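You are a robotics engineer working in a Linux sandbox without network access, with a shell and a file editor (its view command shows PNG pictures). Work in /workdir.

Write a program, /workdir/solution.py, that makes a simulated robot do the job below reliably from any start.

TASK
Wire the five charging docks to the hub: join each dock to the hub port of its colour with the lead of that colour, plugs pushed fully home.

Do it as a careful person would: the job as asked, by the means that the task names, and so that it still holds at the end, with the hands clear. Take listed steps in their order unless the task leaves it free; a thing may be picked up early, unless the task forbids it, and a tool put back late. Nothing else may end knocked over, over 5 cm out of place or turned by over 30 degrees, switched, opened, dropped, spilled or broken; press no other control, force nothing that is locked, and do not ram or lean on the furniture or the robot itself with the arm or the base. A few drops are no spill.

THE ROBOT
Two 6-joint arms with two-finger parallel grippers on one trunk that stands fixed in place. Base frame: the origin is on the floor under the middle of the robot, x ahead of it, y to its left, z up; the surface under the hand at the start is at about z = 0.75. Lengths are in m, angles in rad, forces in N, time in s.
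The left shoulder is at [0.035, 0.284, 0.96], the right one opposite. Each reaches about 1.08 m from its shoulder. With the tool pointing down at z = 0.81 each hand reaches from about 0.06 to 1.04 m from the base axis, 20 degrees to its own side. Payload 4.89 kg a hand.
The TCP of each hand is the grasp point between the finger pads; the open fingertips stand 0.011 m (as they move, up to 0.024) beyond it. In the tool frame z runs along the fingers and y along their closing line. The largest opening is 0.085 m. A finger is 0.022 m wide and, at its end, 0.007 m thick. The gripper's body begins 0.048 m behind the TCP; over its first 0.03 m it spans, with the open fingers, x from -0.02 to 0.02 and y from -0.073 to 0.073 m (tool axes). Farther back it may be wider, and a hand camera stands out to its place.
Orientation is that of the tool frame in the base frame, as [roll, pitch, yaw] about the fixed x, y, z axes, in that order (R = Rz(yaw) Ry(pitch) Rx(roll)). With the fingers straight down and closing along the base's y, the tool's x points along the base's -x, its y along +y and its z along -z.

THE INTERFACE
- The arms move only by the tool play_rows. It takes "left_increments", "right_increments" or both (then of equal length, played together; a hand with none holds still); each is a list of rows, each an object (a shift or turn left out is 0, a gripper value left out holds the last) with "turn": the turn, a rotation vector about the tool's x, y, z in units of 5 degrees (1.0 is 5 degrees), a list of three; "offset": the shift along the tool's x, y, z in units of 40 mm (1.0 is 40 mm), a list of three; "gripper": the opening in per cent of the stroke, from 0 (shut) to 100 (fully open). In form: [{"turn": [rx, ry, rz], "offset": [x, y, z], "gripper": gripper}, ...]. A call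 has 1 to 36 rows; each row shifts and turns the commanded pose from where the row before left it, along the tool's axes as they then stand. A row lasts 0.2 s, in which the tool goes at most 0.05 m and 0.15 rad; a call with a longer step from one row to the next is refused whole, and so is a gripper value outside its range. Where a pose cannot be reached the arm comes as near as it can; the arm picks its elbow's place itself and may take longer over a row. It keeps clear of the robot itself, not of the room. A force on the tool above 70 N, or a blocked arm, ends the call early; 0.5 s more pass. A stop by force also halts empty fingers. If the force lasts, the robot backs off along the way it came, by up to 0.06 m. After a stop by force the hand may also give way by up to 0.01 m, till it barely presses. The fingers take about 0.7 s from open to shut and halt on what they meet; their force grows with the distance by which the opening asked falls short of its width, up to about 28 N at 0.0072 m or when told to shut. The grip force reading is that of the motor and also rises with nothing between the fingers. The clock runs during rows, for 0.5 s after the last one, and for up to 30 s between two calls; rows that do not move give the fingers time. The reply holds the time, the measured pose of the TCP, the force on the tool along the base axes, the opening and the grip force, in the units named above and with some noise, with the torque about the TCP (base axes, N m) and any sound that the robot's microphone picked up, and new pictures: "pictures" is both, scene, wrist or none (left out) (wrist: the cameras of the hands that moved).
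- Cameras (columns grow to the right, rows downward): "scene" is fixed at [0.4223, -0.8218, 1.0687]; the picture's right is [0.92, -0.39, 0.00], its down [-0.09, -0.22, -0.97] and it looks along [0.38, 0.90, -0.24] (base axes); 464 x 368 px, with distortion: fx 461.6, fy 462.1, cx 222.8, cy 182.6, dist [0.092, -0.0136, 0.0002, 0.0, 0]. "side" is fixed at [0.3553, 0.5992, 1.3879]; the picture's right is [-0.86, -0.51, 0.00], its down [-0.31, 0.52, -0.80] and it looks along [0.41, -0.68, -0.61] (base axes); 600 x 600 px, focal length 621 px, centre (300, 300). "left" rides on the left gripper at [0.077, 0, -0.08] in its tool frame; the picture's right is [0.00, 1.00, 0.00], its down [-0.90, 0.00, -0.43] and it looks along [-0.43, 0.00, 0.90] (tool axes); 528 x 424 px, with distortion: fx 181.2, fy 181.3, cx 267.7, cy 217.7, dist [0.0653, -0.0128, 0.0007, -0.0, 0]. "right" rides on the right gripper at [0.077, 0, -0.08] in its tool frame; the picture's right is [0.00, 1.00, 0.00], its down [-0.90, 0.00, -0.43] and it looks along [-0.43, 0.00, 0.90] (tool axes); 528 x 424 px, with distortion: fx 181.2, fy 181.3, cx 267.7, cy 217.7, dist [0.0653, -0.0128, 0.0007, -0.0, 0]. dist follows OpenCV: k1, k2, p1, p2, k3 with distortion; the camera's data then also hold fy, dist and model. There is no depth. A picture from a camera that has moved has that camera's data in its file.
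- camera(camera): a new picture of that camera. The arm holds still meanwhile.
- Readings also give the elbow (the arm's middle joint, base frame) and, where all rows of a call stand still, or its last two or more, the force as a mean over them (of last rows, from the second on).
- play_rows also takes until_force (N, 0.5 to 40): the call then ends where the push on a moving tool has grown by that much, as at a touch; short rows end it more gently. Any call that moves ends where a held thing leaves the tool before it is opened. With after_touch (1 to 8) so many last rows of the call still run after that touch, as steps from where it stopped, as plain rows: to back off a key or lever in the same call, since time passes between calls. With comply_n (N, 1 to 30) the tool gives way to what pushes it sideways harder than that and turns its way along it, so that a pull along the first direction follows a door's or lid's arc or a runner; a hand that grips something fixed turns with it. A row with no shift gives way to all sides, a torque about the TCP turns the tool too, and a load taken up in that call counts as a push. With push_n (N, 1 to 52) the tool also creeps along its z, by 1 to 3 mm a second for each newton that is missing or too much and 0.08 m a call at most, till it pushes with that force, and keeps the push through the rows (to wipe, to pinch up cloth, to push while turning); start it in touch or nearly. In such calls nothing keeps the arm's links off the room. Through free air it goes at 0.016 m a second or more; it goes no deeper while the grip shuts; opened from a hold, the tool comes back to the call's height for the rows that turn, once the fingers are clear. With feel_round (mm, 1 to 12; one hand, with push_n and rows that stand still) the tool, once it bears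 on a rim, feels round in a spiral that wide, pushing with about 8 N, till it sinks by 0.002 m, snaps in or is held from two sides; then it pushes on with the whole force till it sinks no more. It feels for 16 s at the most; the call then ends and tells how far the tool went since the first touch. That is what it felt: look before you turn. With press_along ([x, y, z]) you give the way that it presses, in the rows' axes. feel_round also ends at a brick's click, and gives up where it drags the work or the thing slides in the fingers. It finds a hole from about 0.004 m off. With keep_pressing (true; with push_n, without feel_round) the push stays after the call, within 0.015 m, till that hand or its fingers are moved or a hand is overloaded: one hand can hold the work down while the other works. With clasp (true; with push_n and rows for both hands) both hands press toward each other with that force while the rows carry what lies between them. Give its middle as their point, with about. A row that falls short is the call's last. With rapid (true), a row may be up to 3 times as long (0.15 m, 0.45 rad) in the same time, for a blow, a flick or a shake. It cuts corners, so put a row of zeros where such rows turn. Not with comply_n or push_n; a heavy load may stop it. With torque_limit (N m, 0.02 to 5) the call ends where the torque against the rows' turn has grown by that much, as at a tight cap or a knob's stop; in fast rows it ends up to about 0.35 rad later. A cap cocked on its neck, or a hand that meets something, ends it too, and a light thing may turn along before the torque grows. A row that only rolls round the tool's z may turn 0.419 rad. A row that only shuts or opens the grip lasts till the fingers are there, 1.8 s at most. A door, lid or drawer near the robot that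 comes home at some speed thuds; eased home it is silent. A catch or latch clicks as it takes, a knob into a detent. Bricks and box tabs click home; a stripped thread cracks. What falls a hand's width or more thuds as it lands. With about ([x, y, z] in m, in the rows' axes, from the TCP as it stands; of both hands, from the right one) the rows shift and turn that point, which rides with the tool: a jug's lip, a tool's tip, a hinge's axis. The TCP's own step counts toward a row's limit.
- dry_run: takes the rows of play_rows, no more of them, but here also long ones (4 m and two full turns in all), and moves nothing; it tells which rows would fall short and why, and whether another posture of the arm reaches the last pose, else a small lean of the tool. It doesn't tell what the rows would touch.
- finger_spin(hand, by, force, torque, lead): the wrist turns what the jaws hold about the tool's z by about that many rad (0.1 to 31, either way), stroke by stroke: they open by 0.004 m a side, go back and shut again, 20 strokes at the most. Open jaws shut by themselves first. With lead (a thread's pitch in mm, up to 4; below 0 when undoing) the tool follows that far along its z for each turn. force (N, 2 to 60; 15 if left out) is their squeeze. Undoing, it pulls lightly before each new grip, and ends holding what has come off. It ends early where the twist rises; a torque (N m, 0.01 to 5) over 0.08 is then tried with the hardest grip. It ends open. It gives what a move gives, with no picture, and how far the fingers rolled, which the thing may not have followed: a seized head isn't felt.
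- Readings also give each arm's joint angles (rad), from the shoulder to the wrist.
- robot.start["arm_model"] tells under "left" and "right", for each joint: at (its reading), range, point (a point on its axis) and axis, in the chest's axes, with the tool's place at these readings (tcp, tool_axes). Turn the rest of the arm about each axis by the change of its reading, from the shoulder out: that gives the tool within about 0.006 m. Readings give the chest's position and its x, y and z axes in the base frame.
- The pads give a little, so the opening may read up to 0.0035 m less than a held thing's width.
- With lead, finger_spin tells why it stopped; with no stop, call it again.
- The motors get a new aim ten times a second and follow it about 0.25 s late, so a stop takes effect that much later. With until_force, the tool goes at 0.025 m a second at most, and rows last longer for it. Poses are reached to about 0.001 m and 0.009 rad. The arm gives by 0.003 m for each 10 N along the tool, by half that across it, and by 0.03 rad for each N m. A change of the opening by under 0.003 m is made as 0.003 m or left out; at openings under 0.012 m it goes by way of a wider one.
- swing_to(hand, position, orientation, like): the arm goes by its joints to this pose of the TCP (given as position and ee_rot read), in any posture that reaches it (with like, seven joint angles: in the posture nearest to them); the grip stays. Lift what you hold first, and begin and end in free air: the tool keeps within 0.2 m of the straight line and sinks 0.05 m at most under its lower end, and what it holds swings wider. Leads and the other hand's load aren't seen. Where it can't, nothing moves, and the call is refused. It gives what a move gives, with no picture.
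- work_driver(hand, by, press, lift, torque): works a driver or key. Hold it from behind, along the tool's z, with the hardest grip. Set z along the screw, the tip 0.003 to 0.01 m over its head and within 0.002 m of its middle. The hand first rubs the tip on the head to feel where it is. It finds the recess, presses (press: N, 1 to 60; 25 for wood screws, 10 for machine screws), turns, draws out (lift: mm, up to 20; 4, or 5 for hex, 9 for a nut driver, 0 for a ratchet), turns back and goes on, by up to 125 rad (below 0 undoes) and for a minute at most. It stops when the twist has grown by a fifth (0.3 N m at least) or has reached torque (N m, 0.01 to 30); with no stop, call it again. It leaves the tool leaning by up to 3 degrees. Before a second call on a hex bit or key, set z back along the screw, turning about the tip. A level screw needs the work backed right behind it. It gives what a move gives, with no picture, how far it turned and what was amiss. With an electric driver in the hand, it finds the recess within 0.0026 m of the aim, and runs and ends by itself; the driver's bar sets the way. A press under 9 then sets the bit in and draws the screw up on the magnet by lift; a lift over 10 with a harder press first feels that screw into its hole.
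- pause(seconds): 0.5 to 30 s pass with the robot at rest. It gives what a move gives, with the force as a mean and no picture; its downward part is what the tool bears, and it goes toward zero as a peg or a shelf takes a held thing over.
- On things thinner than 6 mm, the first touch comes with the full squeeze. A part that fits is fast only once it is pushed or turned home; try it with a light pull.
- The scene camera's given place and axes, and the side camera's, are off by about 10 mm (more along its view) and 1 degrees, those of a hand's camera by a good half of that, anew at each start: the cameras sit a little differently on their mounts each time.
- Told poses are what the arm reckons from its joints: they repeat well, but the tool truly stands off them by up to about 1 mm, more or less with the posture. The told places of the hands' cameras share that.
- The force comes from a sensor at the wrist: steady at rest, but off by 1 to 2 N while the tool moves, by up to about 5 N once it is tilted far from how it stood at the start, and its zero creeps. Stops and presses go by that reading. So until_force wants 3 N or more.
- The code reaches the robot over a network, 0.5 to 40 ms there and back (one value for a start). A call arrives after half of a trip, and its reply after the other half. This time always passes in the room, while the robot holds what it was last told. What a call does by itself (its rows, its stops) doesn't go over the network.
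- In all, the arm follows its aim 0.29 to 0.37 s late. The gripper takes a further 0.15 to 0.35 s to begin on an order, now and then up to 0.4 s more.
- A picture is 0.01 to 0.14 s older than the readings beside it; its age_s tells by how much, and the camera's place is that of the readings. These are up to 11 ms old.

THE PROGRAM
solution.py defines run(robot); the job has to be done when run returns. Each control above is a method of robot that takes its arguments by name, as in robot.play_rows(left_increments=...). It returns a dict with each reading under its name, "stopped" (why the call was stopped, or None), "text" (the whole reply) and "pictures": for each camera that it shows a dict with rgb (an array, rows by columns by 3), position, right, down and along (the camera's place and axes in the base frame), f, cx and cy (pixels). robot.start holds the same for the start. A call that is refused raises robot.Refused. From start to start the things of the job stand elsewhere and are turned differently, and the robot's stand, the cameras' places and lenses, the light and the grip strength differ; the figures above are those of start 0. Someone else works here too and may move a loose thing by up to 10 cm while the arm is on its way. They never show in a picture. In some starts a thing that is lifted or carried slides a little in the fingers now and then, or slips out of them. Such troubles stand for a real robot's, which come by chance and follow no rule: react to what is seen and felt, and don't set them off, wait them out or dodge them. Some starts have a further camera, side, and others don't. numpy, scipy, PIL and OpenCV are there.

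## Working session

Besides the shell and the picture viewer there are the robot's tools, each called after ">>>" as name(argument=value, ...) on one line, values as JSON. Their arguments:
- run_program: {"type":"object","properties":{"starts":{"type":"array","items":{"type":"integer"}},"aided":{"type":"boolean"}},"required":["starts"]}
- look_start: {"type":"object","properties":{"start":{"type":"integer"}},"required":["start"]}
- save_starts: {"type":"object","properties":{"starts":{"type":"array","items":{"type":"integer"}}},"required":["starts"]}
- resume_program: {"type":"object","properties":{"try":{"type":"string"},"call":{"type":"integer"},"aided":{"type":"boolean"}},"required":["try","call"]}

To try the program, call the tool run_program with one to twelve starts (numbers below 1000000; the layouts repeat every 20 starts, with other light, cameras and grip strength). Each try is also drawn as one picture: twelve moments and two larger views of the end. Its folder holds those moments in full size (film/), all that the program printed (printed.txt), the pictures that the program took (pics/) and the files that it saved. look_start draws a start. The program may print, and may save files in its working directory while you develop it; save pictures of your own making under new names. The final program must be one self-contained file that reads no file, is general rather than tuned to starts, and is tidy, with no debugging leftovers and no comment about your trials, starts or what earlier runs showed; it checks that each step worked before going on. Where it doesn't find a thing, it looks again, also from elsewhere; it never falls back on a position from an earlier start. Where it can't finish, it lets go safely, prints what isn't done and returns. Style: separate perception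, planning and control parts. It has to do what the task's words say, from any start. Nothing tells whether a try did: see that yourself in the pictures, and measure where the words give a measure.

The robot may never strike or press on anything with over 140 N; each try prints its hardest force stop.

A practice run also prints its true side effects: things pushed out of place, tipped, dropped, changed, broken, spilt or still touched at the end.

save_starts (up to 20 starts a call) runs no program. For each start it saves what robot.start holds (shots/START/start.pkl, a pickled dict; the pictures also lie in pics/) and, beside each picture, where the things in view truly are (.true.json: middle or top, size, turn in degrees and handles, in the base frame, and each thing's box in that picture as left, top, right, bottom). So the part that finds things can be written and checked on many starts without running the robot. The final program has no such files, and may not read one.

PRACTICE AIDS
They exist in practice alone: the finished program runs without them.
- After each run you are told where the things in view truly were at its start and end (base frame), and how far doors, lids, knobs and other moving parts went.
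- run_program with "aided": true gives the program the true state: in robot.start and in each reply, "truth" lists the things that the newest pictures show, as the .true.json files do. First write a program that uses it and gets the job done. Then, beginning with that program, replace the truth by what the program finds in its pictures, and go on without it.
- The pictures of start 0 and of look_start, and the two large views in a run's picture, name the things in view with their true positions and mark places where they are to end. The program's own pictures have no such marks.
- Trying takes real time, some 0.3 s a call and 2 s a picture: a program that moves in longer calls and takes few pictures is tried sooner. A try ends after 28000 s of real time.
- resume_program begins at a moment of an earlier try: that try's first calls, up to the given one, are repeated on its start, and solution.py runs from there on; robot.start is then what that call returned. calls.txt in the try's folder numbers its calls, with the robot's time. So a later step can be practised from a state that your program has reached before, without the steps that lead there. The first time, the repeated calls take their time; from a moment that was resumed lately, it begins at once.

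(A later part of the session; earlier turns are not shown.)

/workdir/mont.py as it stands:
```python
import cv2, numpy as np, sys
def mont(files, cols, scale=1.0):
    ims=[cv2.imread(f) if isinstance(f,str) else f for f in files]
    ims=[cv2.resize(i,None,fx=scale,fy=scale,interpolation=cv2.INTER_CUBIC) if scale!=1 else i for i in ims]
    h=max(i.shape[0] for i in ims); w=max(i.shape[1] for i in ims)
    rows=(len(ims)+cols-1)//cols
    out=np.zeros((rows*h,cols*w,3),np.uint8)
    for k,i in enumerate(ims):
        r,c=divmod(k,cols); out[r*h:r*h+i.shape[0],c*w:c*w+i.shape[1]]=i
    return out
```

View /workdir/v/side_b.png

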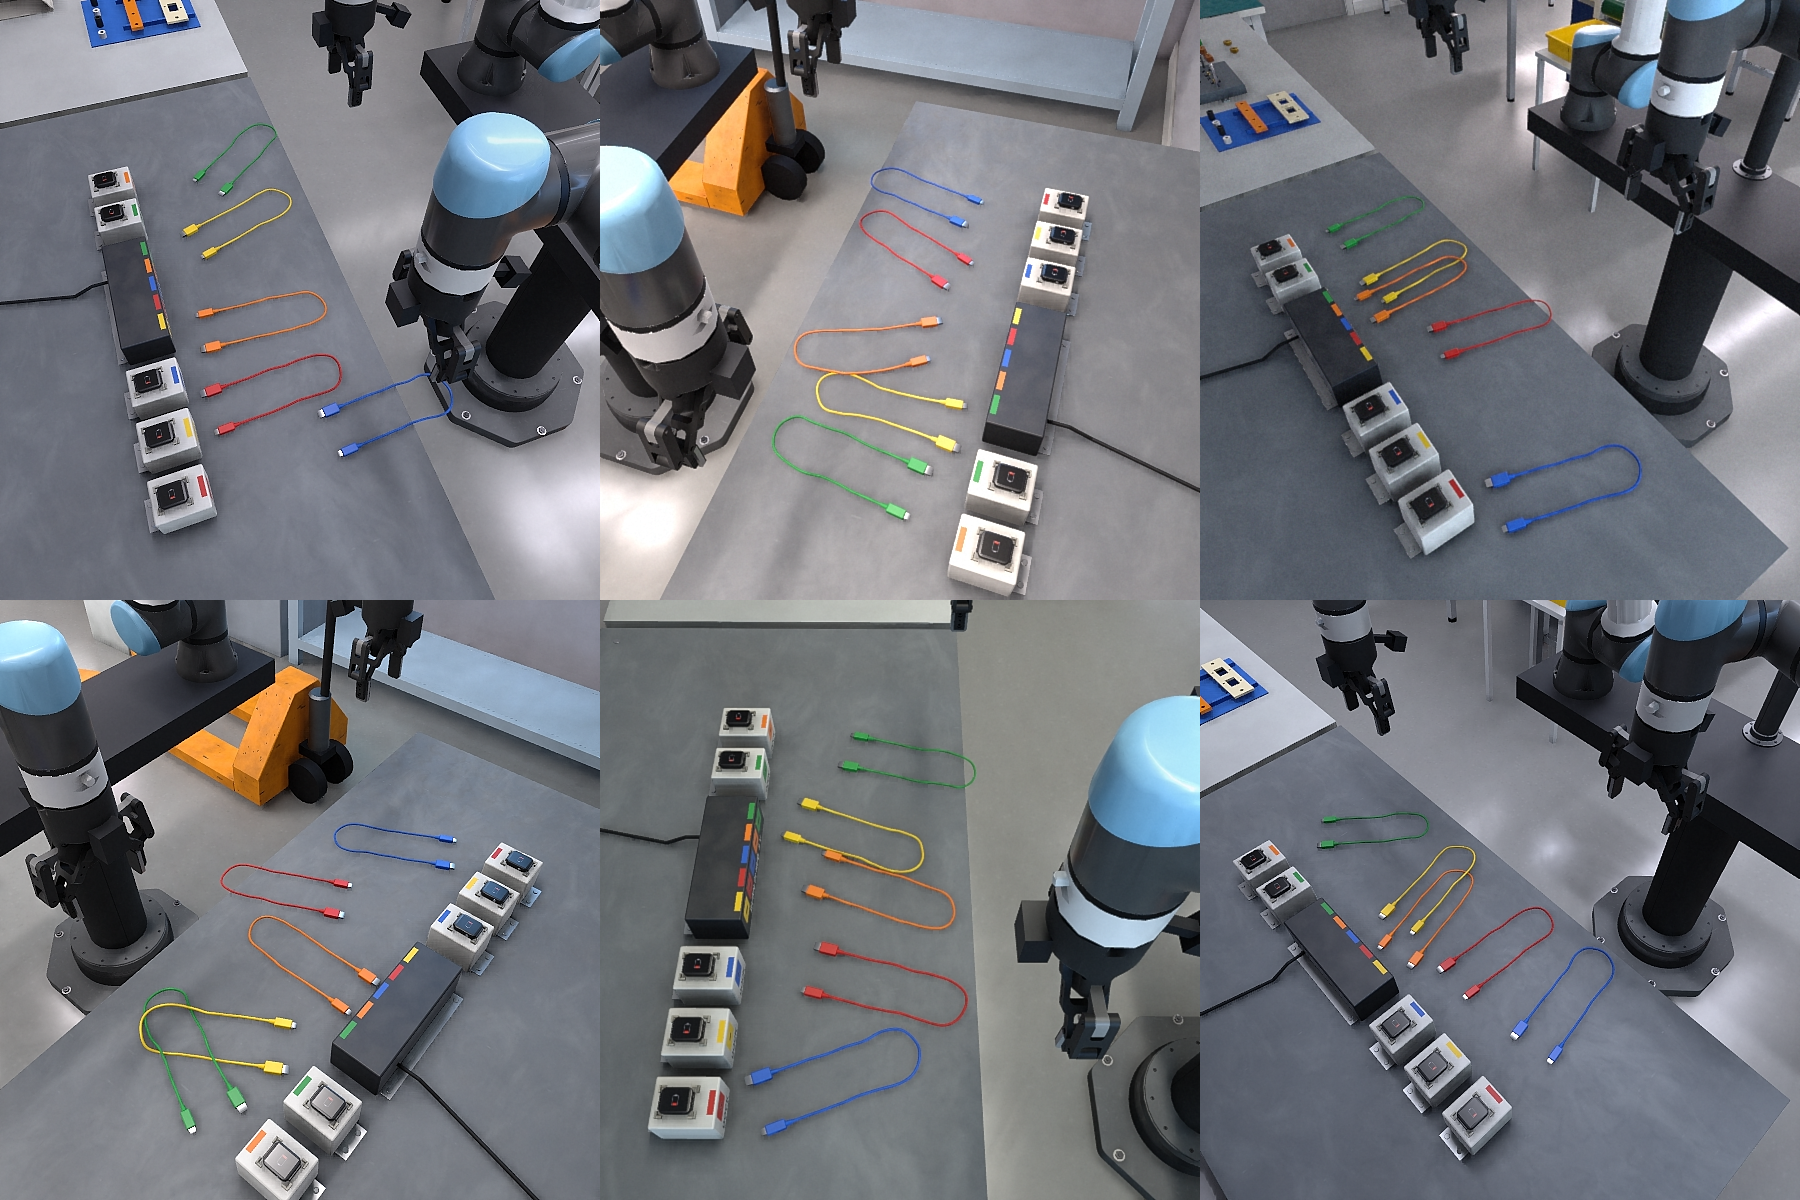

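View /workdir/v/side_c.png

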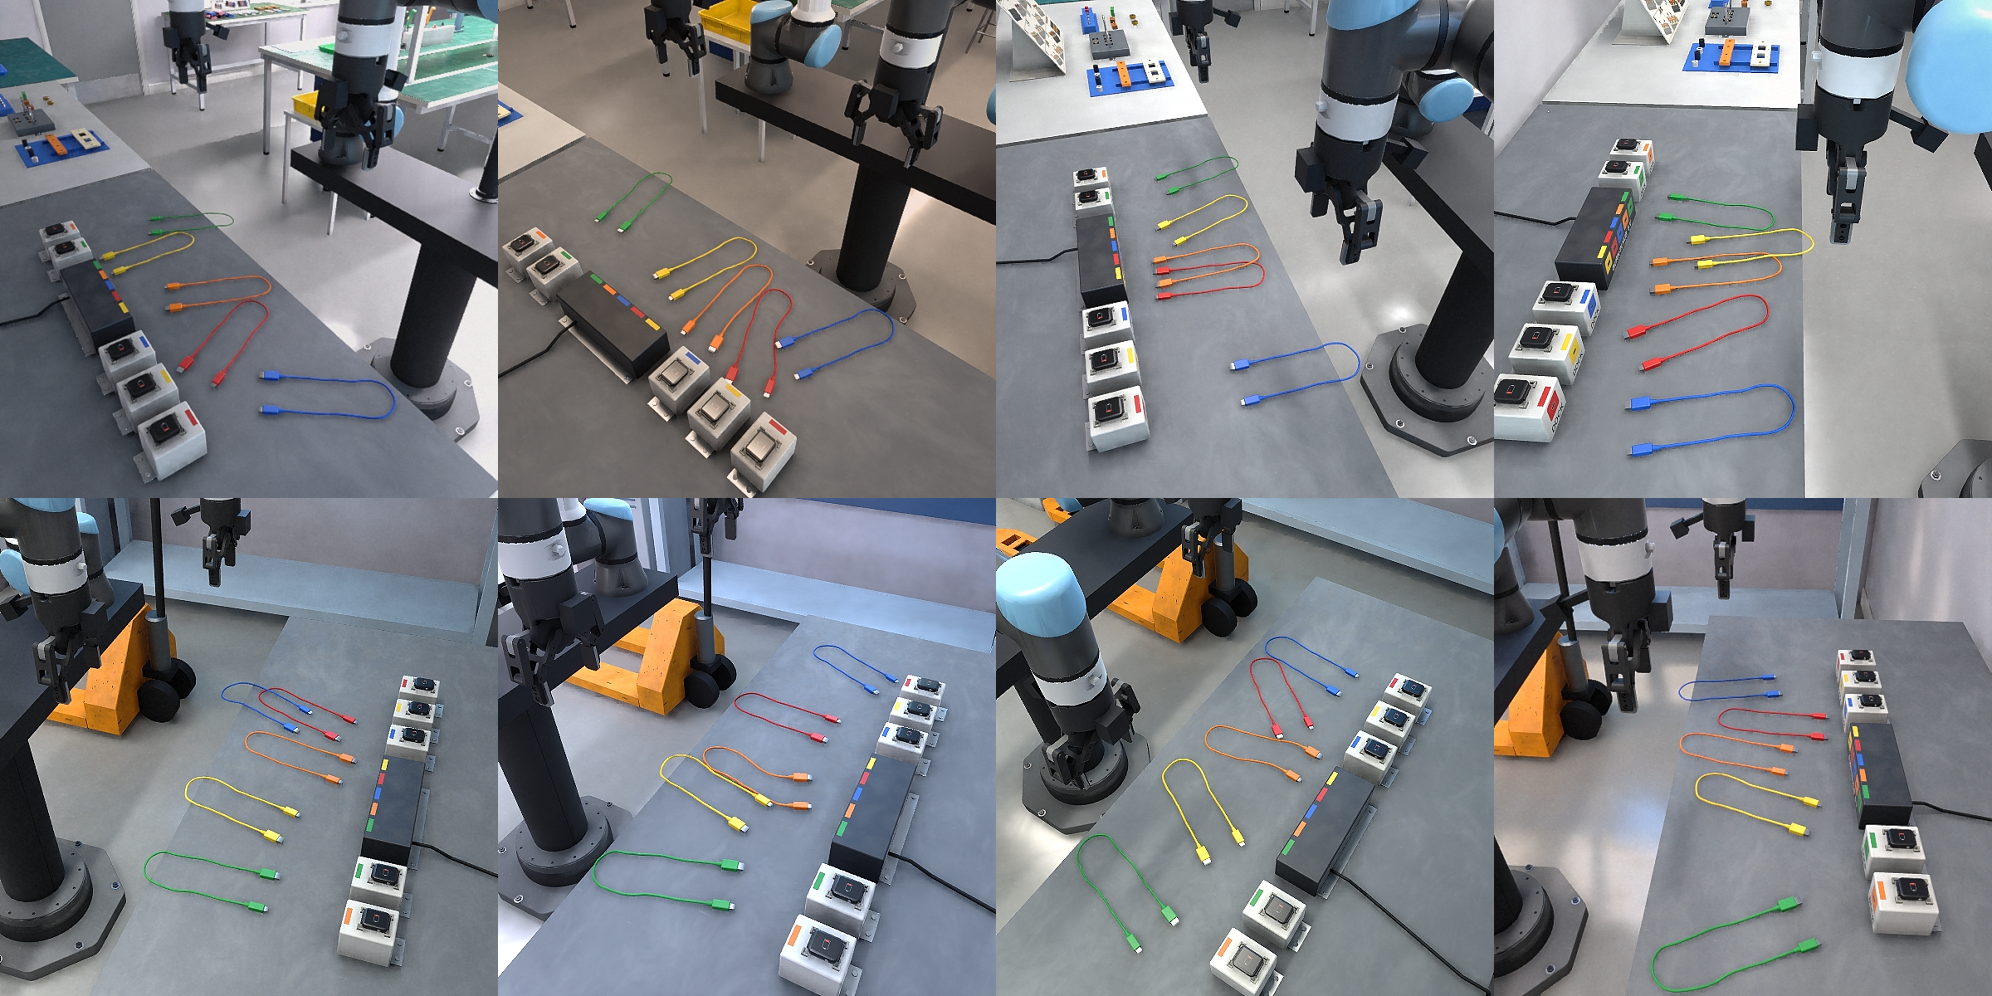

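```bash
cd /workdir; cat > base.py <<'E'
import numpy as np, pickle, time
from scipy.spatial.transform import Rotation as Rot
DOWN=np.diag([-1.,1,-1])
def down(yaw=0,pitch=0):
    return Rot.from_euler('z',yaw).as_matrix()@Rot.from_euler('y',pitch).as_matrix()@DOWN
class Rig:
    def __init__(s,robot):
        s.robot=robot; s.last=robot.start; s.log=[]
    def pose(s,h):
        return np.array(s.last[h+'_position']),Rot.from_euler('xyz',s.last[h+'_ee_rot']).as_matrix()
    def rows(s,h,p,R,grip=None,step=0.045,n=1):
        p0,R0=s.pose(h); rv=Rot.from_matrix(R0.T@R).as_rotvec(); d=np.array(p)-p0
        n=int(max(n,np.ceil(np.linalg.norm(d)/step),np.ceil(np.linalg.norm(rv)/0.14)))
        out=[]
        for k in range(n):
            Rk=R0@Rot.from_rotvec(rv*k/n).as_matrix()
            r={'offset':list(map(float,Rk.T@d/n/0.04)),'turn':list(map(float,np.degrees(rv)/n/5))}
            if grip is not None: r['gripper']=grip/0.085*100
            out.append(r)
        return out
    def call(s,name,tag='',**kw):
        t=time.time()
        s.last=getattr(s.robot,name)(**kw); s.log.append((tag,s.last))
        return s.last
    def move(s,h,p,R,grip=None,step=0.045,n=1,hold=0,tag='',**kw):
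        rows=s.rows(h,p,R,grip,step,n)+[{} for _ in range(hold)]
        r=s.call('play_rows',tag,**{h+'_increments':rows},**kw)
        q,Q=s.pose(h)
        print(tag,h,'t',r['clock'],'err',np.round((q-p)*1e3,1),np.round(Rot.from_matrix(Q@R.T).as_rotvec(),3),'F',r[h+'_ft_force'],'M',r[h+'_moment'],'w',r[h+'_gripper_width'],r[h+'_grip_force'],r['stopped'],[l for l in r['text'].split('\n') if not l.startswith(('left_','right_','chest','clock'))])
        return r
    def save(s):
        pickle.dump(s.log,open('log.pkl','wb'))
E
cat base.py > solution.py; cat >> solution.py <<'E'
def run(robot):
    g=Rig(robot)
    g.move('left',[0.80,0.18,0.92],down(),pictures='wrist',tag='Lsurvey')
    print(g.last['text'])
    g.move('right',[0.80,-0.25,0.92],down(),pictures='wrist',tag='Rsurvey')
    g.move('left',[0.86,0.185,0.80],down(),pictures='wrist',tag='Ldock')
    g.move('left',[0.86,0.185,0.80],down(),grip=0.013,hold=4,pictures='wrist',tag='Ldock13')
    g.move('left',[0.86,0.185,0.80],down(),grip=0.0,hold=4,pictures='wrist',tag='Ldock0')
    g.move('left',[0.80,0.30,0.92],down(),grip=0.085,tag='Lback')
    g.move('right',[0.86,-0.09,0.80],down(),pictures='wrist',tag='Rhub')
    g.move('right',[0.88,-0.09,0.785],down(),pictures='wrist',tag='Rhub2')
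    g.move('right',[0.84,-0.194,0.80],down(-0.26),grip=0.05,pictures='wrist',tag='Rplug')
    g.move('right',[0.84,-0.194,0.77],down(-0.26),grip=0.05,pictures='wrist',tag='Rplug2')
    g.move('right',[0.80,-0.25,0.92],down(),pictures='both',tag='Rsurvey')
    g.save()
E
```

```text
(no output)
```

>>> run_program(starts=[0], aided=true)

```text
start 0: the program ran to its end; ended at 17 s after 11 calls; force stops 0; side effects: none; picture: runs/002_start0/film.png
truly, at the start (base frame, m): blue charging lead middle [0.61, 0.292, 0.752]; wide blue plug middle [0.721, 0.231, 0.754], turned -103.0 degrees; small blue plug middle [0.736, 0.299, 0.754], turned -103.0 degrees; red charging lead middle [0.663, 0.085, 0.752]; wide red plug middle [0.786, 0.053, 0.754], turned -89.0 degrees; small red plug middle [0.783, 0.122, 0.754], turned -89.0 degrees; orange charging lead middle [0.71, -0.045, 0.753]; wide orange plug middle [0.833, -0.006, 0.754], turned -86.0 degrees; small orange plug middle [0.829, -0.074, 0.754], turned -90.0 degrees; yellow charging lead middle [0.729, -0.128, 0.753]; wide yellow plug middle [0.84, -0.194, 0.754], turned -105.0 degrees; small yellow plug middle [0.852, -0.126, 0.754], turned -100.0 degrees; green charging lead middle [0.667, -0.372, 0.752]; wide green plug middle [0.741, -0.268, 0.754], turned -51.0 degrees; small green plug middle [0.784, -0.324, 0.754], turned -51.0 degrees; docked smartwatch middle [0.948, -0.355, 0.814], turned -90.0 degrees
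truly, at the end (base frame, m): blue charging lead middle [0.61, 0.292, 0.752]; wide blue plug middle [0.721, 0.231, 0.754], turned -103.0 degrees; small blue plug middle [0.736, 0.299, 0.754], turned -103.0 degrees; red charging lead middle [0.663, 0.085, 0.752]; wide red plug middle [0.786, 0.053, 0.754], turned -89.0 degrees; small red plug middle [0.783, 0.122, 0.754], turned -89.0 degrees; orange charging lead middle [0.71, -0.045, 0.753]; wide orange plug middle [0.833, -0.006, 0.754], turned -86.0 degrees; small orange plug middle [0.829, -0.074, 0.754], turned -90.0 degrees; yellow charging lead middle [0.729, -0.128, 0.753]; wide yellow plug middle [0.84, -0.194, 0.754], turned -105.0 degrees; small yellow plug middle [0.852, -0.126, 0.754], turned -100.0 degrees; green charging lead middle [0.667, -0.372, 0.752]; wide green plug middle [0.741, -0.268, 0.754], turned -51.0 degrees; small green plug middle [0.784, -0.324, 0.754], turned -51.0 degrees; docked smartwatch middle [0.948, -0.265, 0.814], turned -90.0 degrees
dth: 0.0851
left_grip_force: 0.1
left_joint angles: [0.14, 0.75, 0.0, 1.101, 1.848, 1.571, 0.14]
left_elbow: [0.3458, 0.3721, 1.271]
right_position: [0.6155, -0.3617, 1.057]
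right_ee_rot: [-3.136, 0.0, 3.141]
right_ft_force: [0.0, -0.4, 0.9]
right_moment: [0.06, -0.01, -0.02]
right_gripper_width: 0.0851
right_grip_force: 0.0
right_joint angles: [-0.134, 0.14, 0.0, 1.642, 1.782, 1.576, -0.136]
right_elbow: [0.119, -0.4209, 1.3809]
left joints allow a turn about the tool's z of: [3.142, -2.793]
chest position: [0.0001, 0.0, 0.96]
chest axes: [[1.0, -0.0001, -0.0001], [0.0001, 1.0, 0.0], [0.0001, 0.0, 1.0]]
Rsurvey right t 4.2 err [-0.7  0.8 -0.1] [-0.002  0.002  0.001] F [-0.7, 0.1, 0.3] M [0.0, -0.11, 0.0] w 0.0851 0.0 None ["right joints allow a turn about the tool's z of: [2.967, -2.967]"]
Ldock left t 5.5 err [ 0.1  0.  -0.1] [0.001 0.003 0.001] F [-0.5, 0.5, 1.0] M [-0.09, -0.1, 0.01] w 0.0851 0.2 None ["left joints allow a turn about the tool's z of: [3.142, -2.793]"]
Ldock13 left t 7.2 err [ 0.  -0.1 -0.1] [0.    0.    0.001] F [-0.6, 0.4, 1.1] M [-0.05, -0.08, 0.01] w 0.0131 0.0 None ["left joints allow a turn about the tool's z of: [3.142, -2.793]"]
Ldock0 left t 9.2 err [ 0.   0.  -0.1] [0.    0.    0.001] F [-0.4, 0.2, 1.1] M [-0.03, -0.07, 0.0] w 0.0 20.0 None ["left joints allow a turn about the tool's z of: [3.142, -2.793]"]
Lback left t 10.7 err [0.  0.8 0.2] [-0.002 -0.005 -0.001] F [-0.9, 0.1, 0.3] M [-0.01, -0.14, -0.01] w 0.0851 0.1 None ["left joints allow a turn about the tool's z of: [2.967, -2.967]"]
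Rhub right t 12.4 err [-0.6 -0.6 -0.2] [-0.002  0.002  0.001] F [-0.9, 0.7, 0.8] M [-0.12, -0.16, -0.01] w 0.0851 0.1 None ["right joints allow a turn about the tool's z of: [2.793, -3.142]"]
Rhub2 right t 13.3 err [0.5 0.1 0.6] [-0.001  0.002  0.001] F [-0.4, 0.5, 0.6] M [-0.08, -0.08, -0.01] w 0.0851 0.1 None ["right joints allow a turn about the tool's z of: [2.793, -3.142]"]
Rplug right t 14.6 err [ 0.  -0.5 -0.6] [ 0.004 -0.008 -0.002] F [0.3, 0.1, 0.4] M [-0.04, 0.07, -0.03] w 0.05 0.2 None ["right joints allow a turn about the tool's z of: [2.618, -3.316]"]
Rplug2 right t 15.5 err [0.1 0.1 0.6] [ 0.004  0.002 -0.002] F [-0.1, 0.0, 0.6] M [-0.02, -0.02, -0.01] w 0.05 0.0 None ["right joints allow a turn about the tool's z of: [2.618, -3.316]"]
Rsurvey right t 17.0 err [-0.8  0.7 -0.2] [-0.002 -0.005  0.002] F [-0.2, 0.3, 1.5] M [-0.07, -0.04, -0.01] w 0.05 0.0 None ["right joints allow a turn about the tool's z of: [2.967, -2.967]"]
```

```bash
cd /workdir; ls -R runs | head -70; cat runs/002_start0/calls.txt; head -12 runs/002_start0/printed.txt
```

```text
runs:
002_start0

runs/002_start0:
calls.txt
film
film.png
log.pkl
pics
printed.txt
solution.py

runs/002_start0/film:
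00_0s.png
01_0s.png
02_5s.png
03_5s.png
04_5s.png
05_11s.png
06_11s.png
07_17s.png
08_17s.png
09_17s.png
10_17s.png
11_17s.png

runs/002_start0/pics:
000_left.json
000_left.png
000_right.json
000_right.png
000_scene.json
000_scene.png
000_side.json
000_side.png
001_left.json
001_left.png
002_right.json
002_right.png
003_left.json
003_left.png
005_left.json
005_left.png
006_left.json
006_left.png
009_right.json
009_right.png
010_right.json
010_right.png
011_right.json
011_right.png
012_right.json
012_right.png
013_right.json
013_right.png
013_scene.json
013_scene.png
1 2.1 s play_rows
2 4.2 s play_rows
3 5.5 s play_rows
4 7.2 s play_rows
5 9.2 s play_rows
6 10.7 s play_rows
7 12.4 s play_rows
8 13.3 s play_rows
9 14.6 s play_rows
10 15.5 s play_rows
11 17.0 s play_rows
Lsurvey left t 2.1 err [-0.3  0.1 -0.5] [0.    0.003 0.001] F [-0.8, 0.7, 0.2] M [-0.1, -0.12, 0.02] w 0.0851 0.1 None ["left joints allow a turn about the tool's z of: [3.142, -2.793]"]
clock: 2.1
left_position: [0.7997, 0.1801, 0.9195]
left_ee_rot: [-3.142, -0.003, -3.141]
left_ft_force: [-0.8, 0.7, 0.2]
left_moment: [-0.1, -0.12, 0.02]
left_gripper_width: 0.0851
left_grip_force: 0.1
left_joint angles: [0.14, 0.75, 0.0, 1.101, 1.848, 1.571, 0.14]
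left_elbow: [0.3458, 0.3721, 1.271]
right_position: [0.6155, -0.3617, 1.057]
right_ee_rot: [-3.136, 0.0, 3.141]
```

```bash
cd /workdir; python3 -c "
from mont import *
P='runs/002_start0/pics/'
cv2.imwrite('v/a.png',mont([P+x+'.png' for x in ['001_left','002_right','003_left','005_left']],2,1.8))
cv2.imwrite('v/b.png',mont([P+x+'.png' for x in ['009_right','010_right','011_right','012_right']],2,1.8))
"
```

```text
(no output)
```

View /workdir/v/a.png

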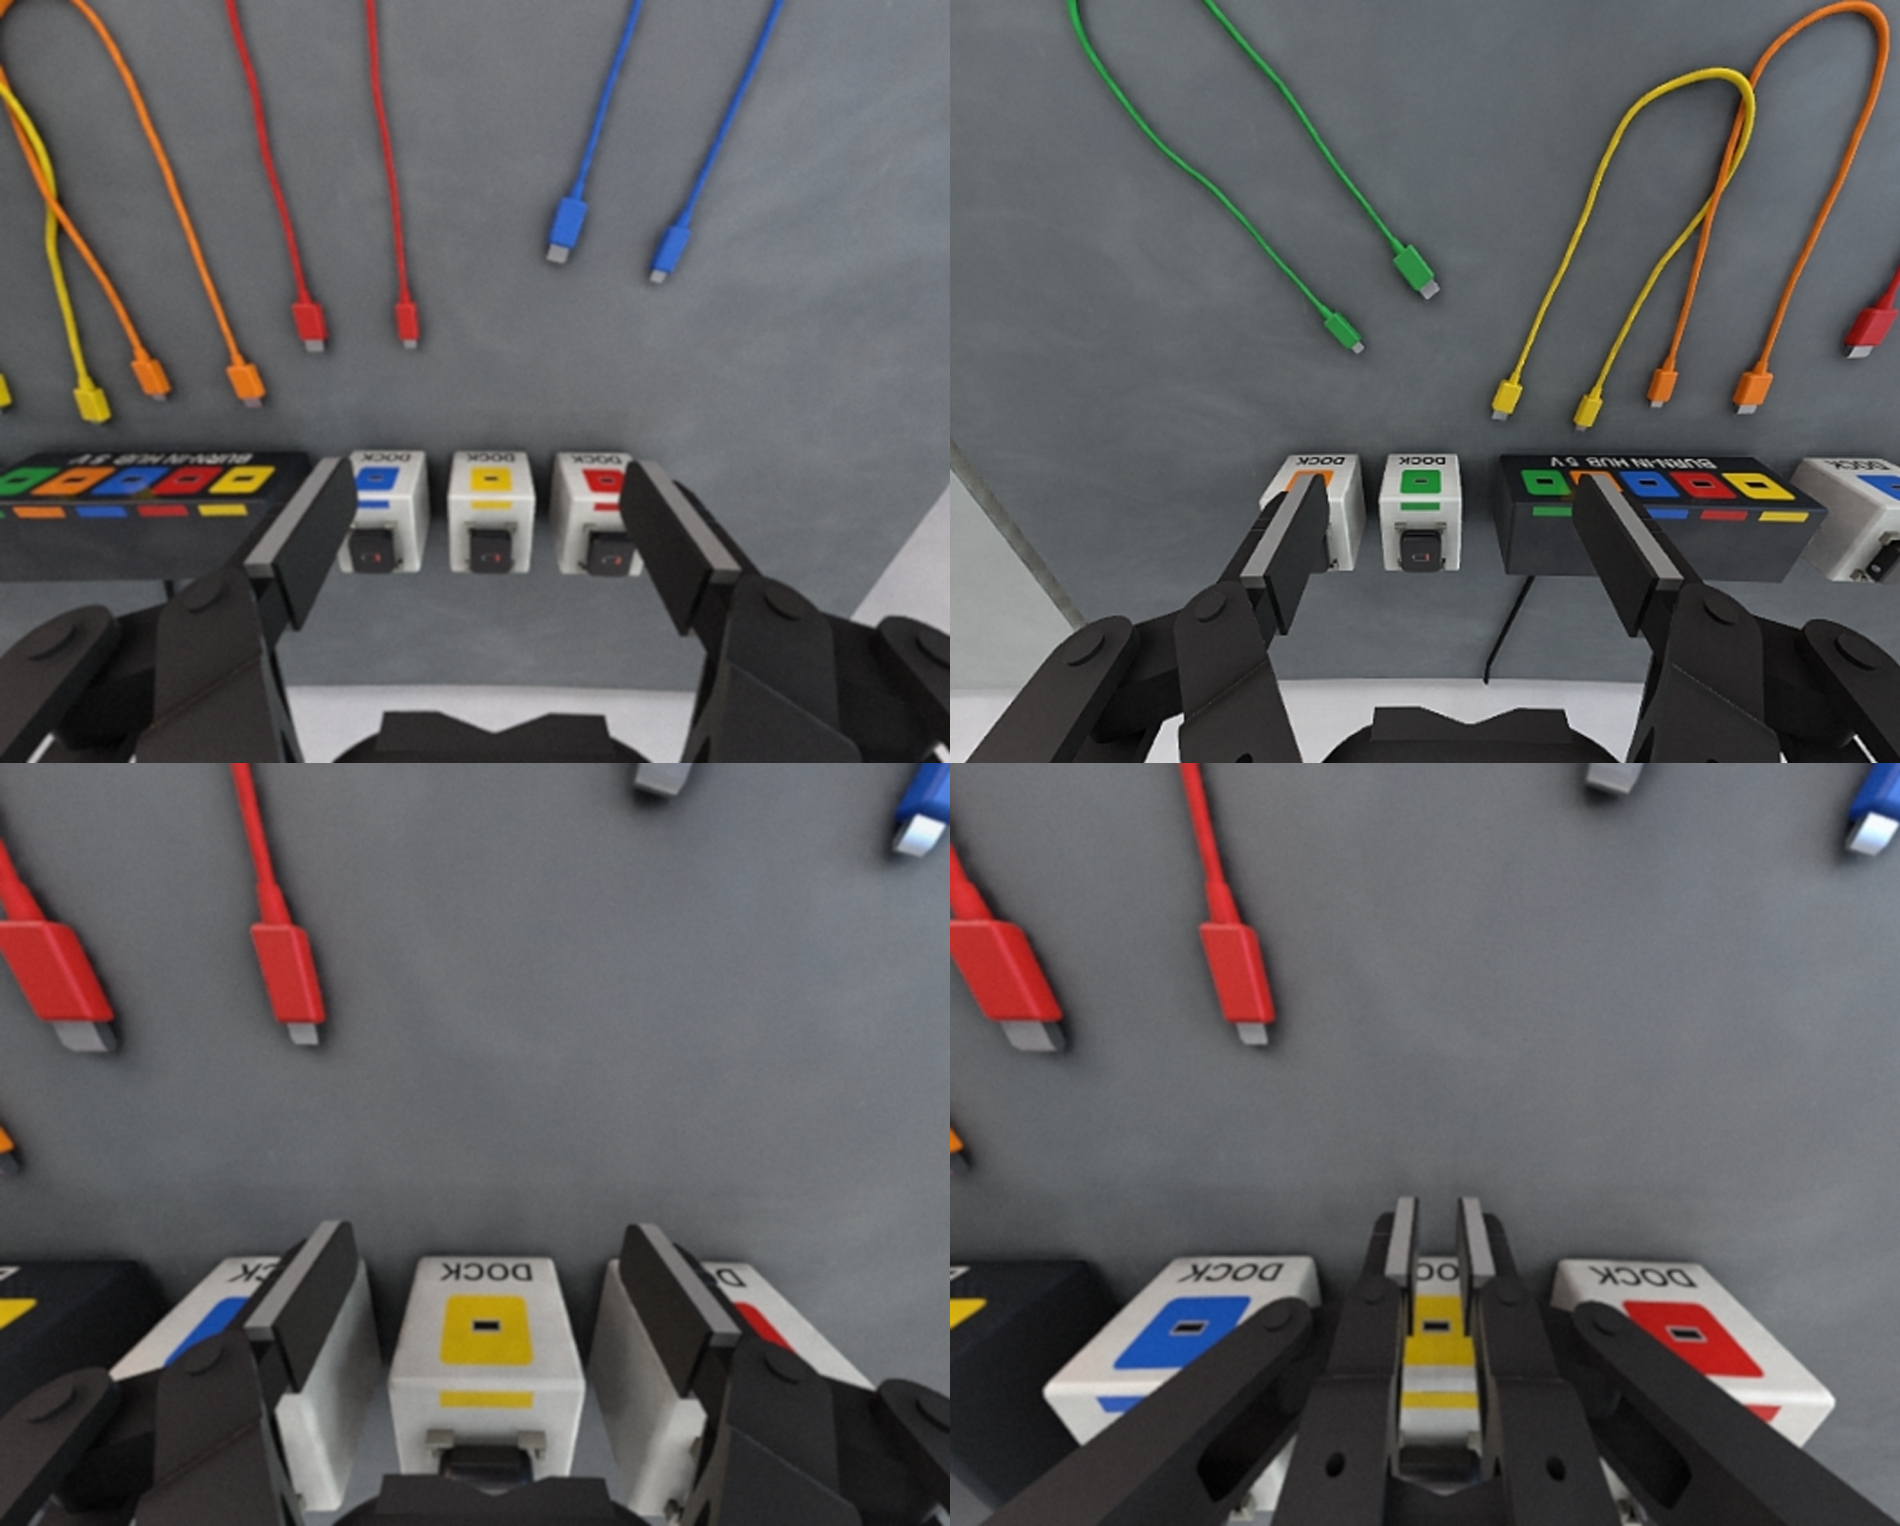

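View /workdir/v/b.png

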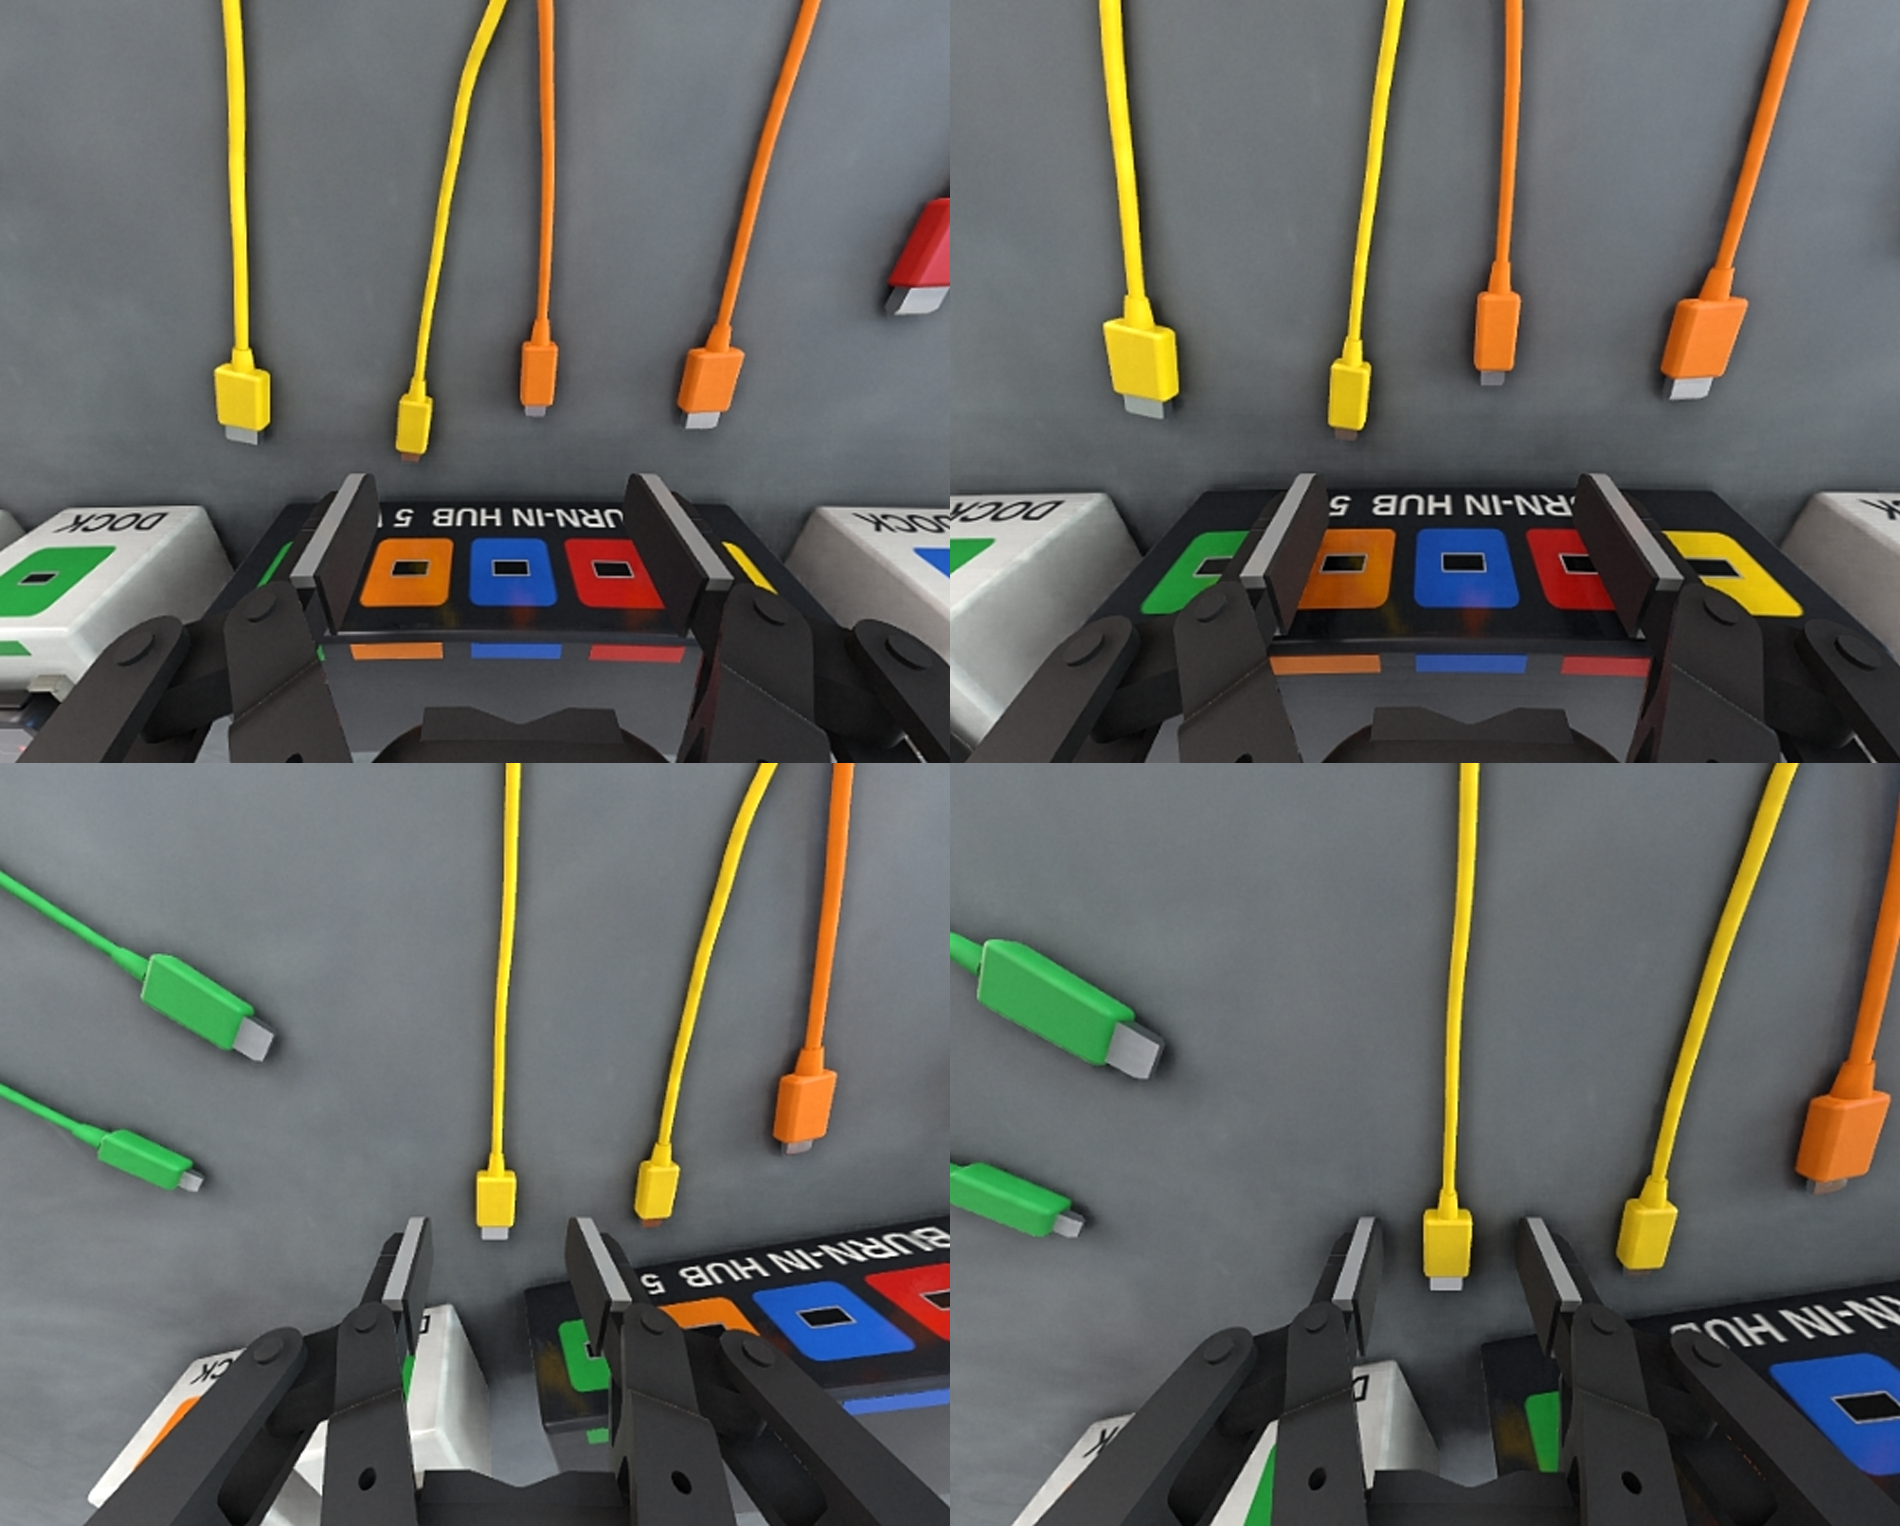

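```bash
cd /workdir; cat base.py > solution.py; cat >> solution.py <<'E'
def run(robot):
    g=Rig(robot)
    for h,y,sg in (('left',0.12,1),('right',-0.2,-1)):
        for dx,dy,z,yaw,pitch,roll in [(0.80,0,0.92,0,0,0),(0.85,0.08*sg,0.82,0,0,0),(0.85,-0.08*sg,0.82,0,0,0),(0.85,0,0.82,0.6,0,0),(0.85,0,0.82,-0.6,0,0),(0.86,0,0.82,0,-0.5,0),(0.86,0,0.85,0,0.25,0),(0.85,0,0.83,0,-0.1,0.4),(0.85,0,0.83,0,-0.1,-0.4),(0.87,0,0.80,0,0,0),(0.87,-0.1*sg,0.80,0,0,0)]:
            g.move(h,[dx,y+dy,z],Rot.from_euler('x',roll).as_matrix()@down(yaw,pitch),hold=1,pictures='wrist',tag=h)
        g.move(h,[0.70,0.35*sg,0.95],down(),pictures='wrist',tag=h+'park')
    g.save()
E
```

```text
(no output)
```

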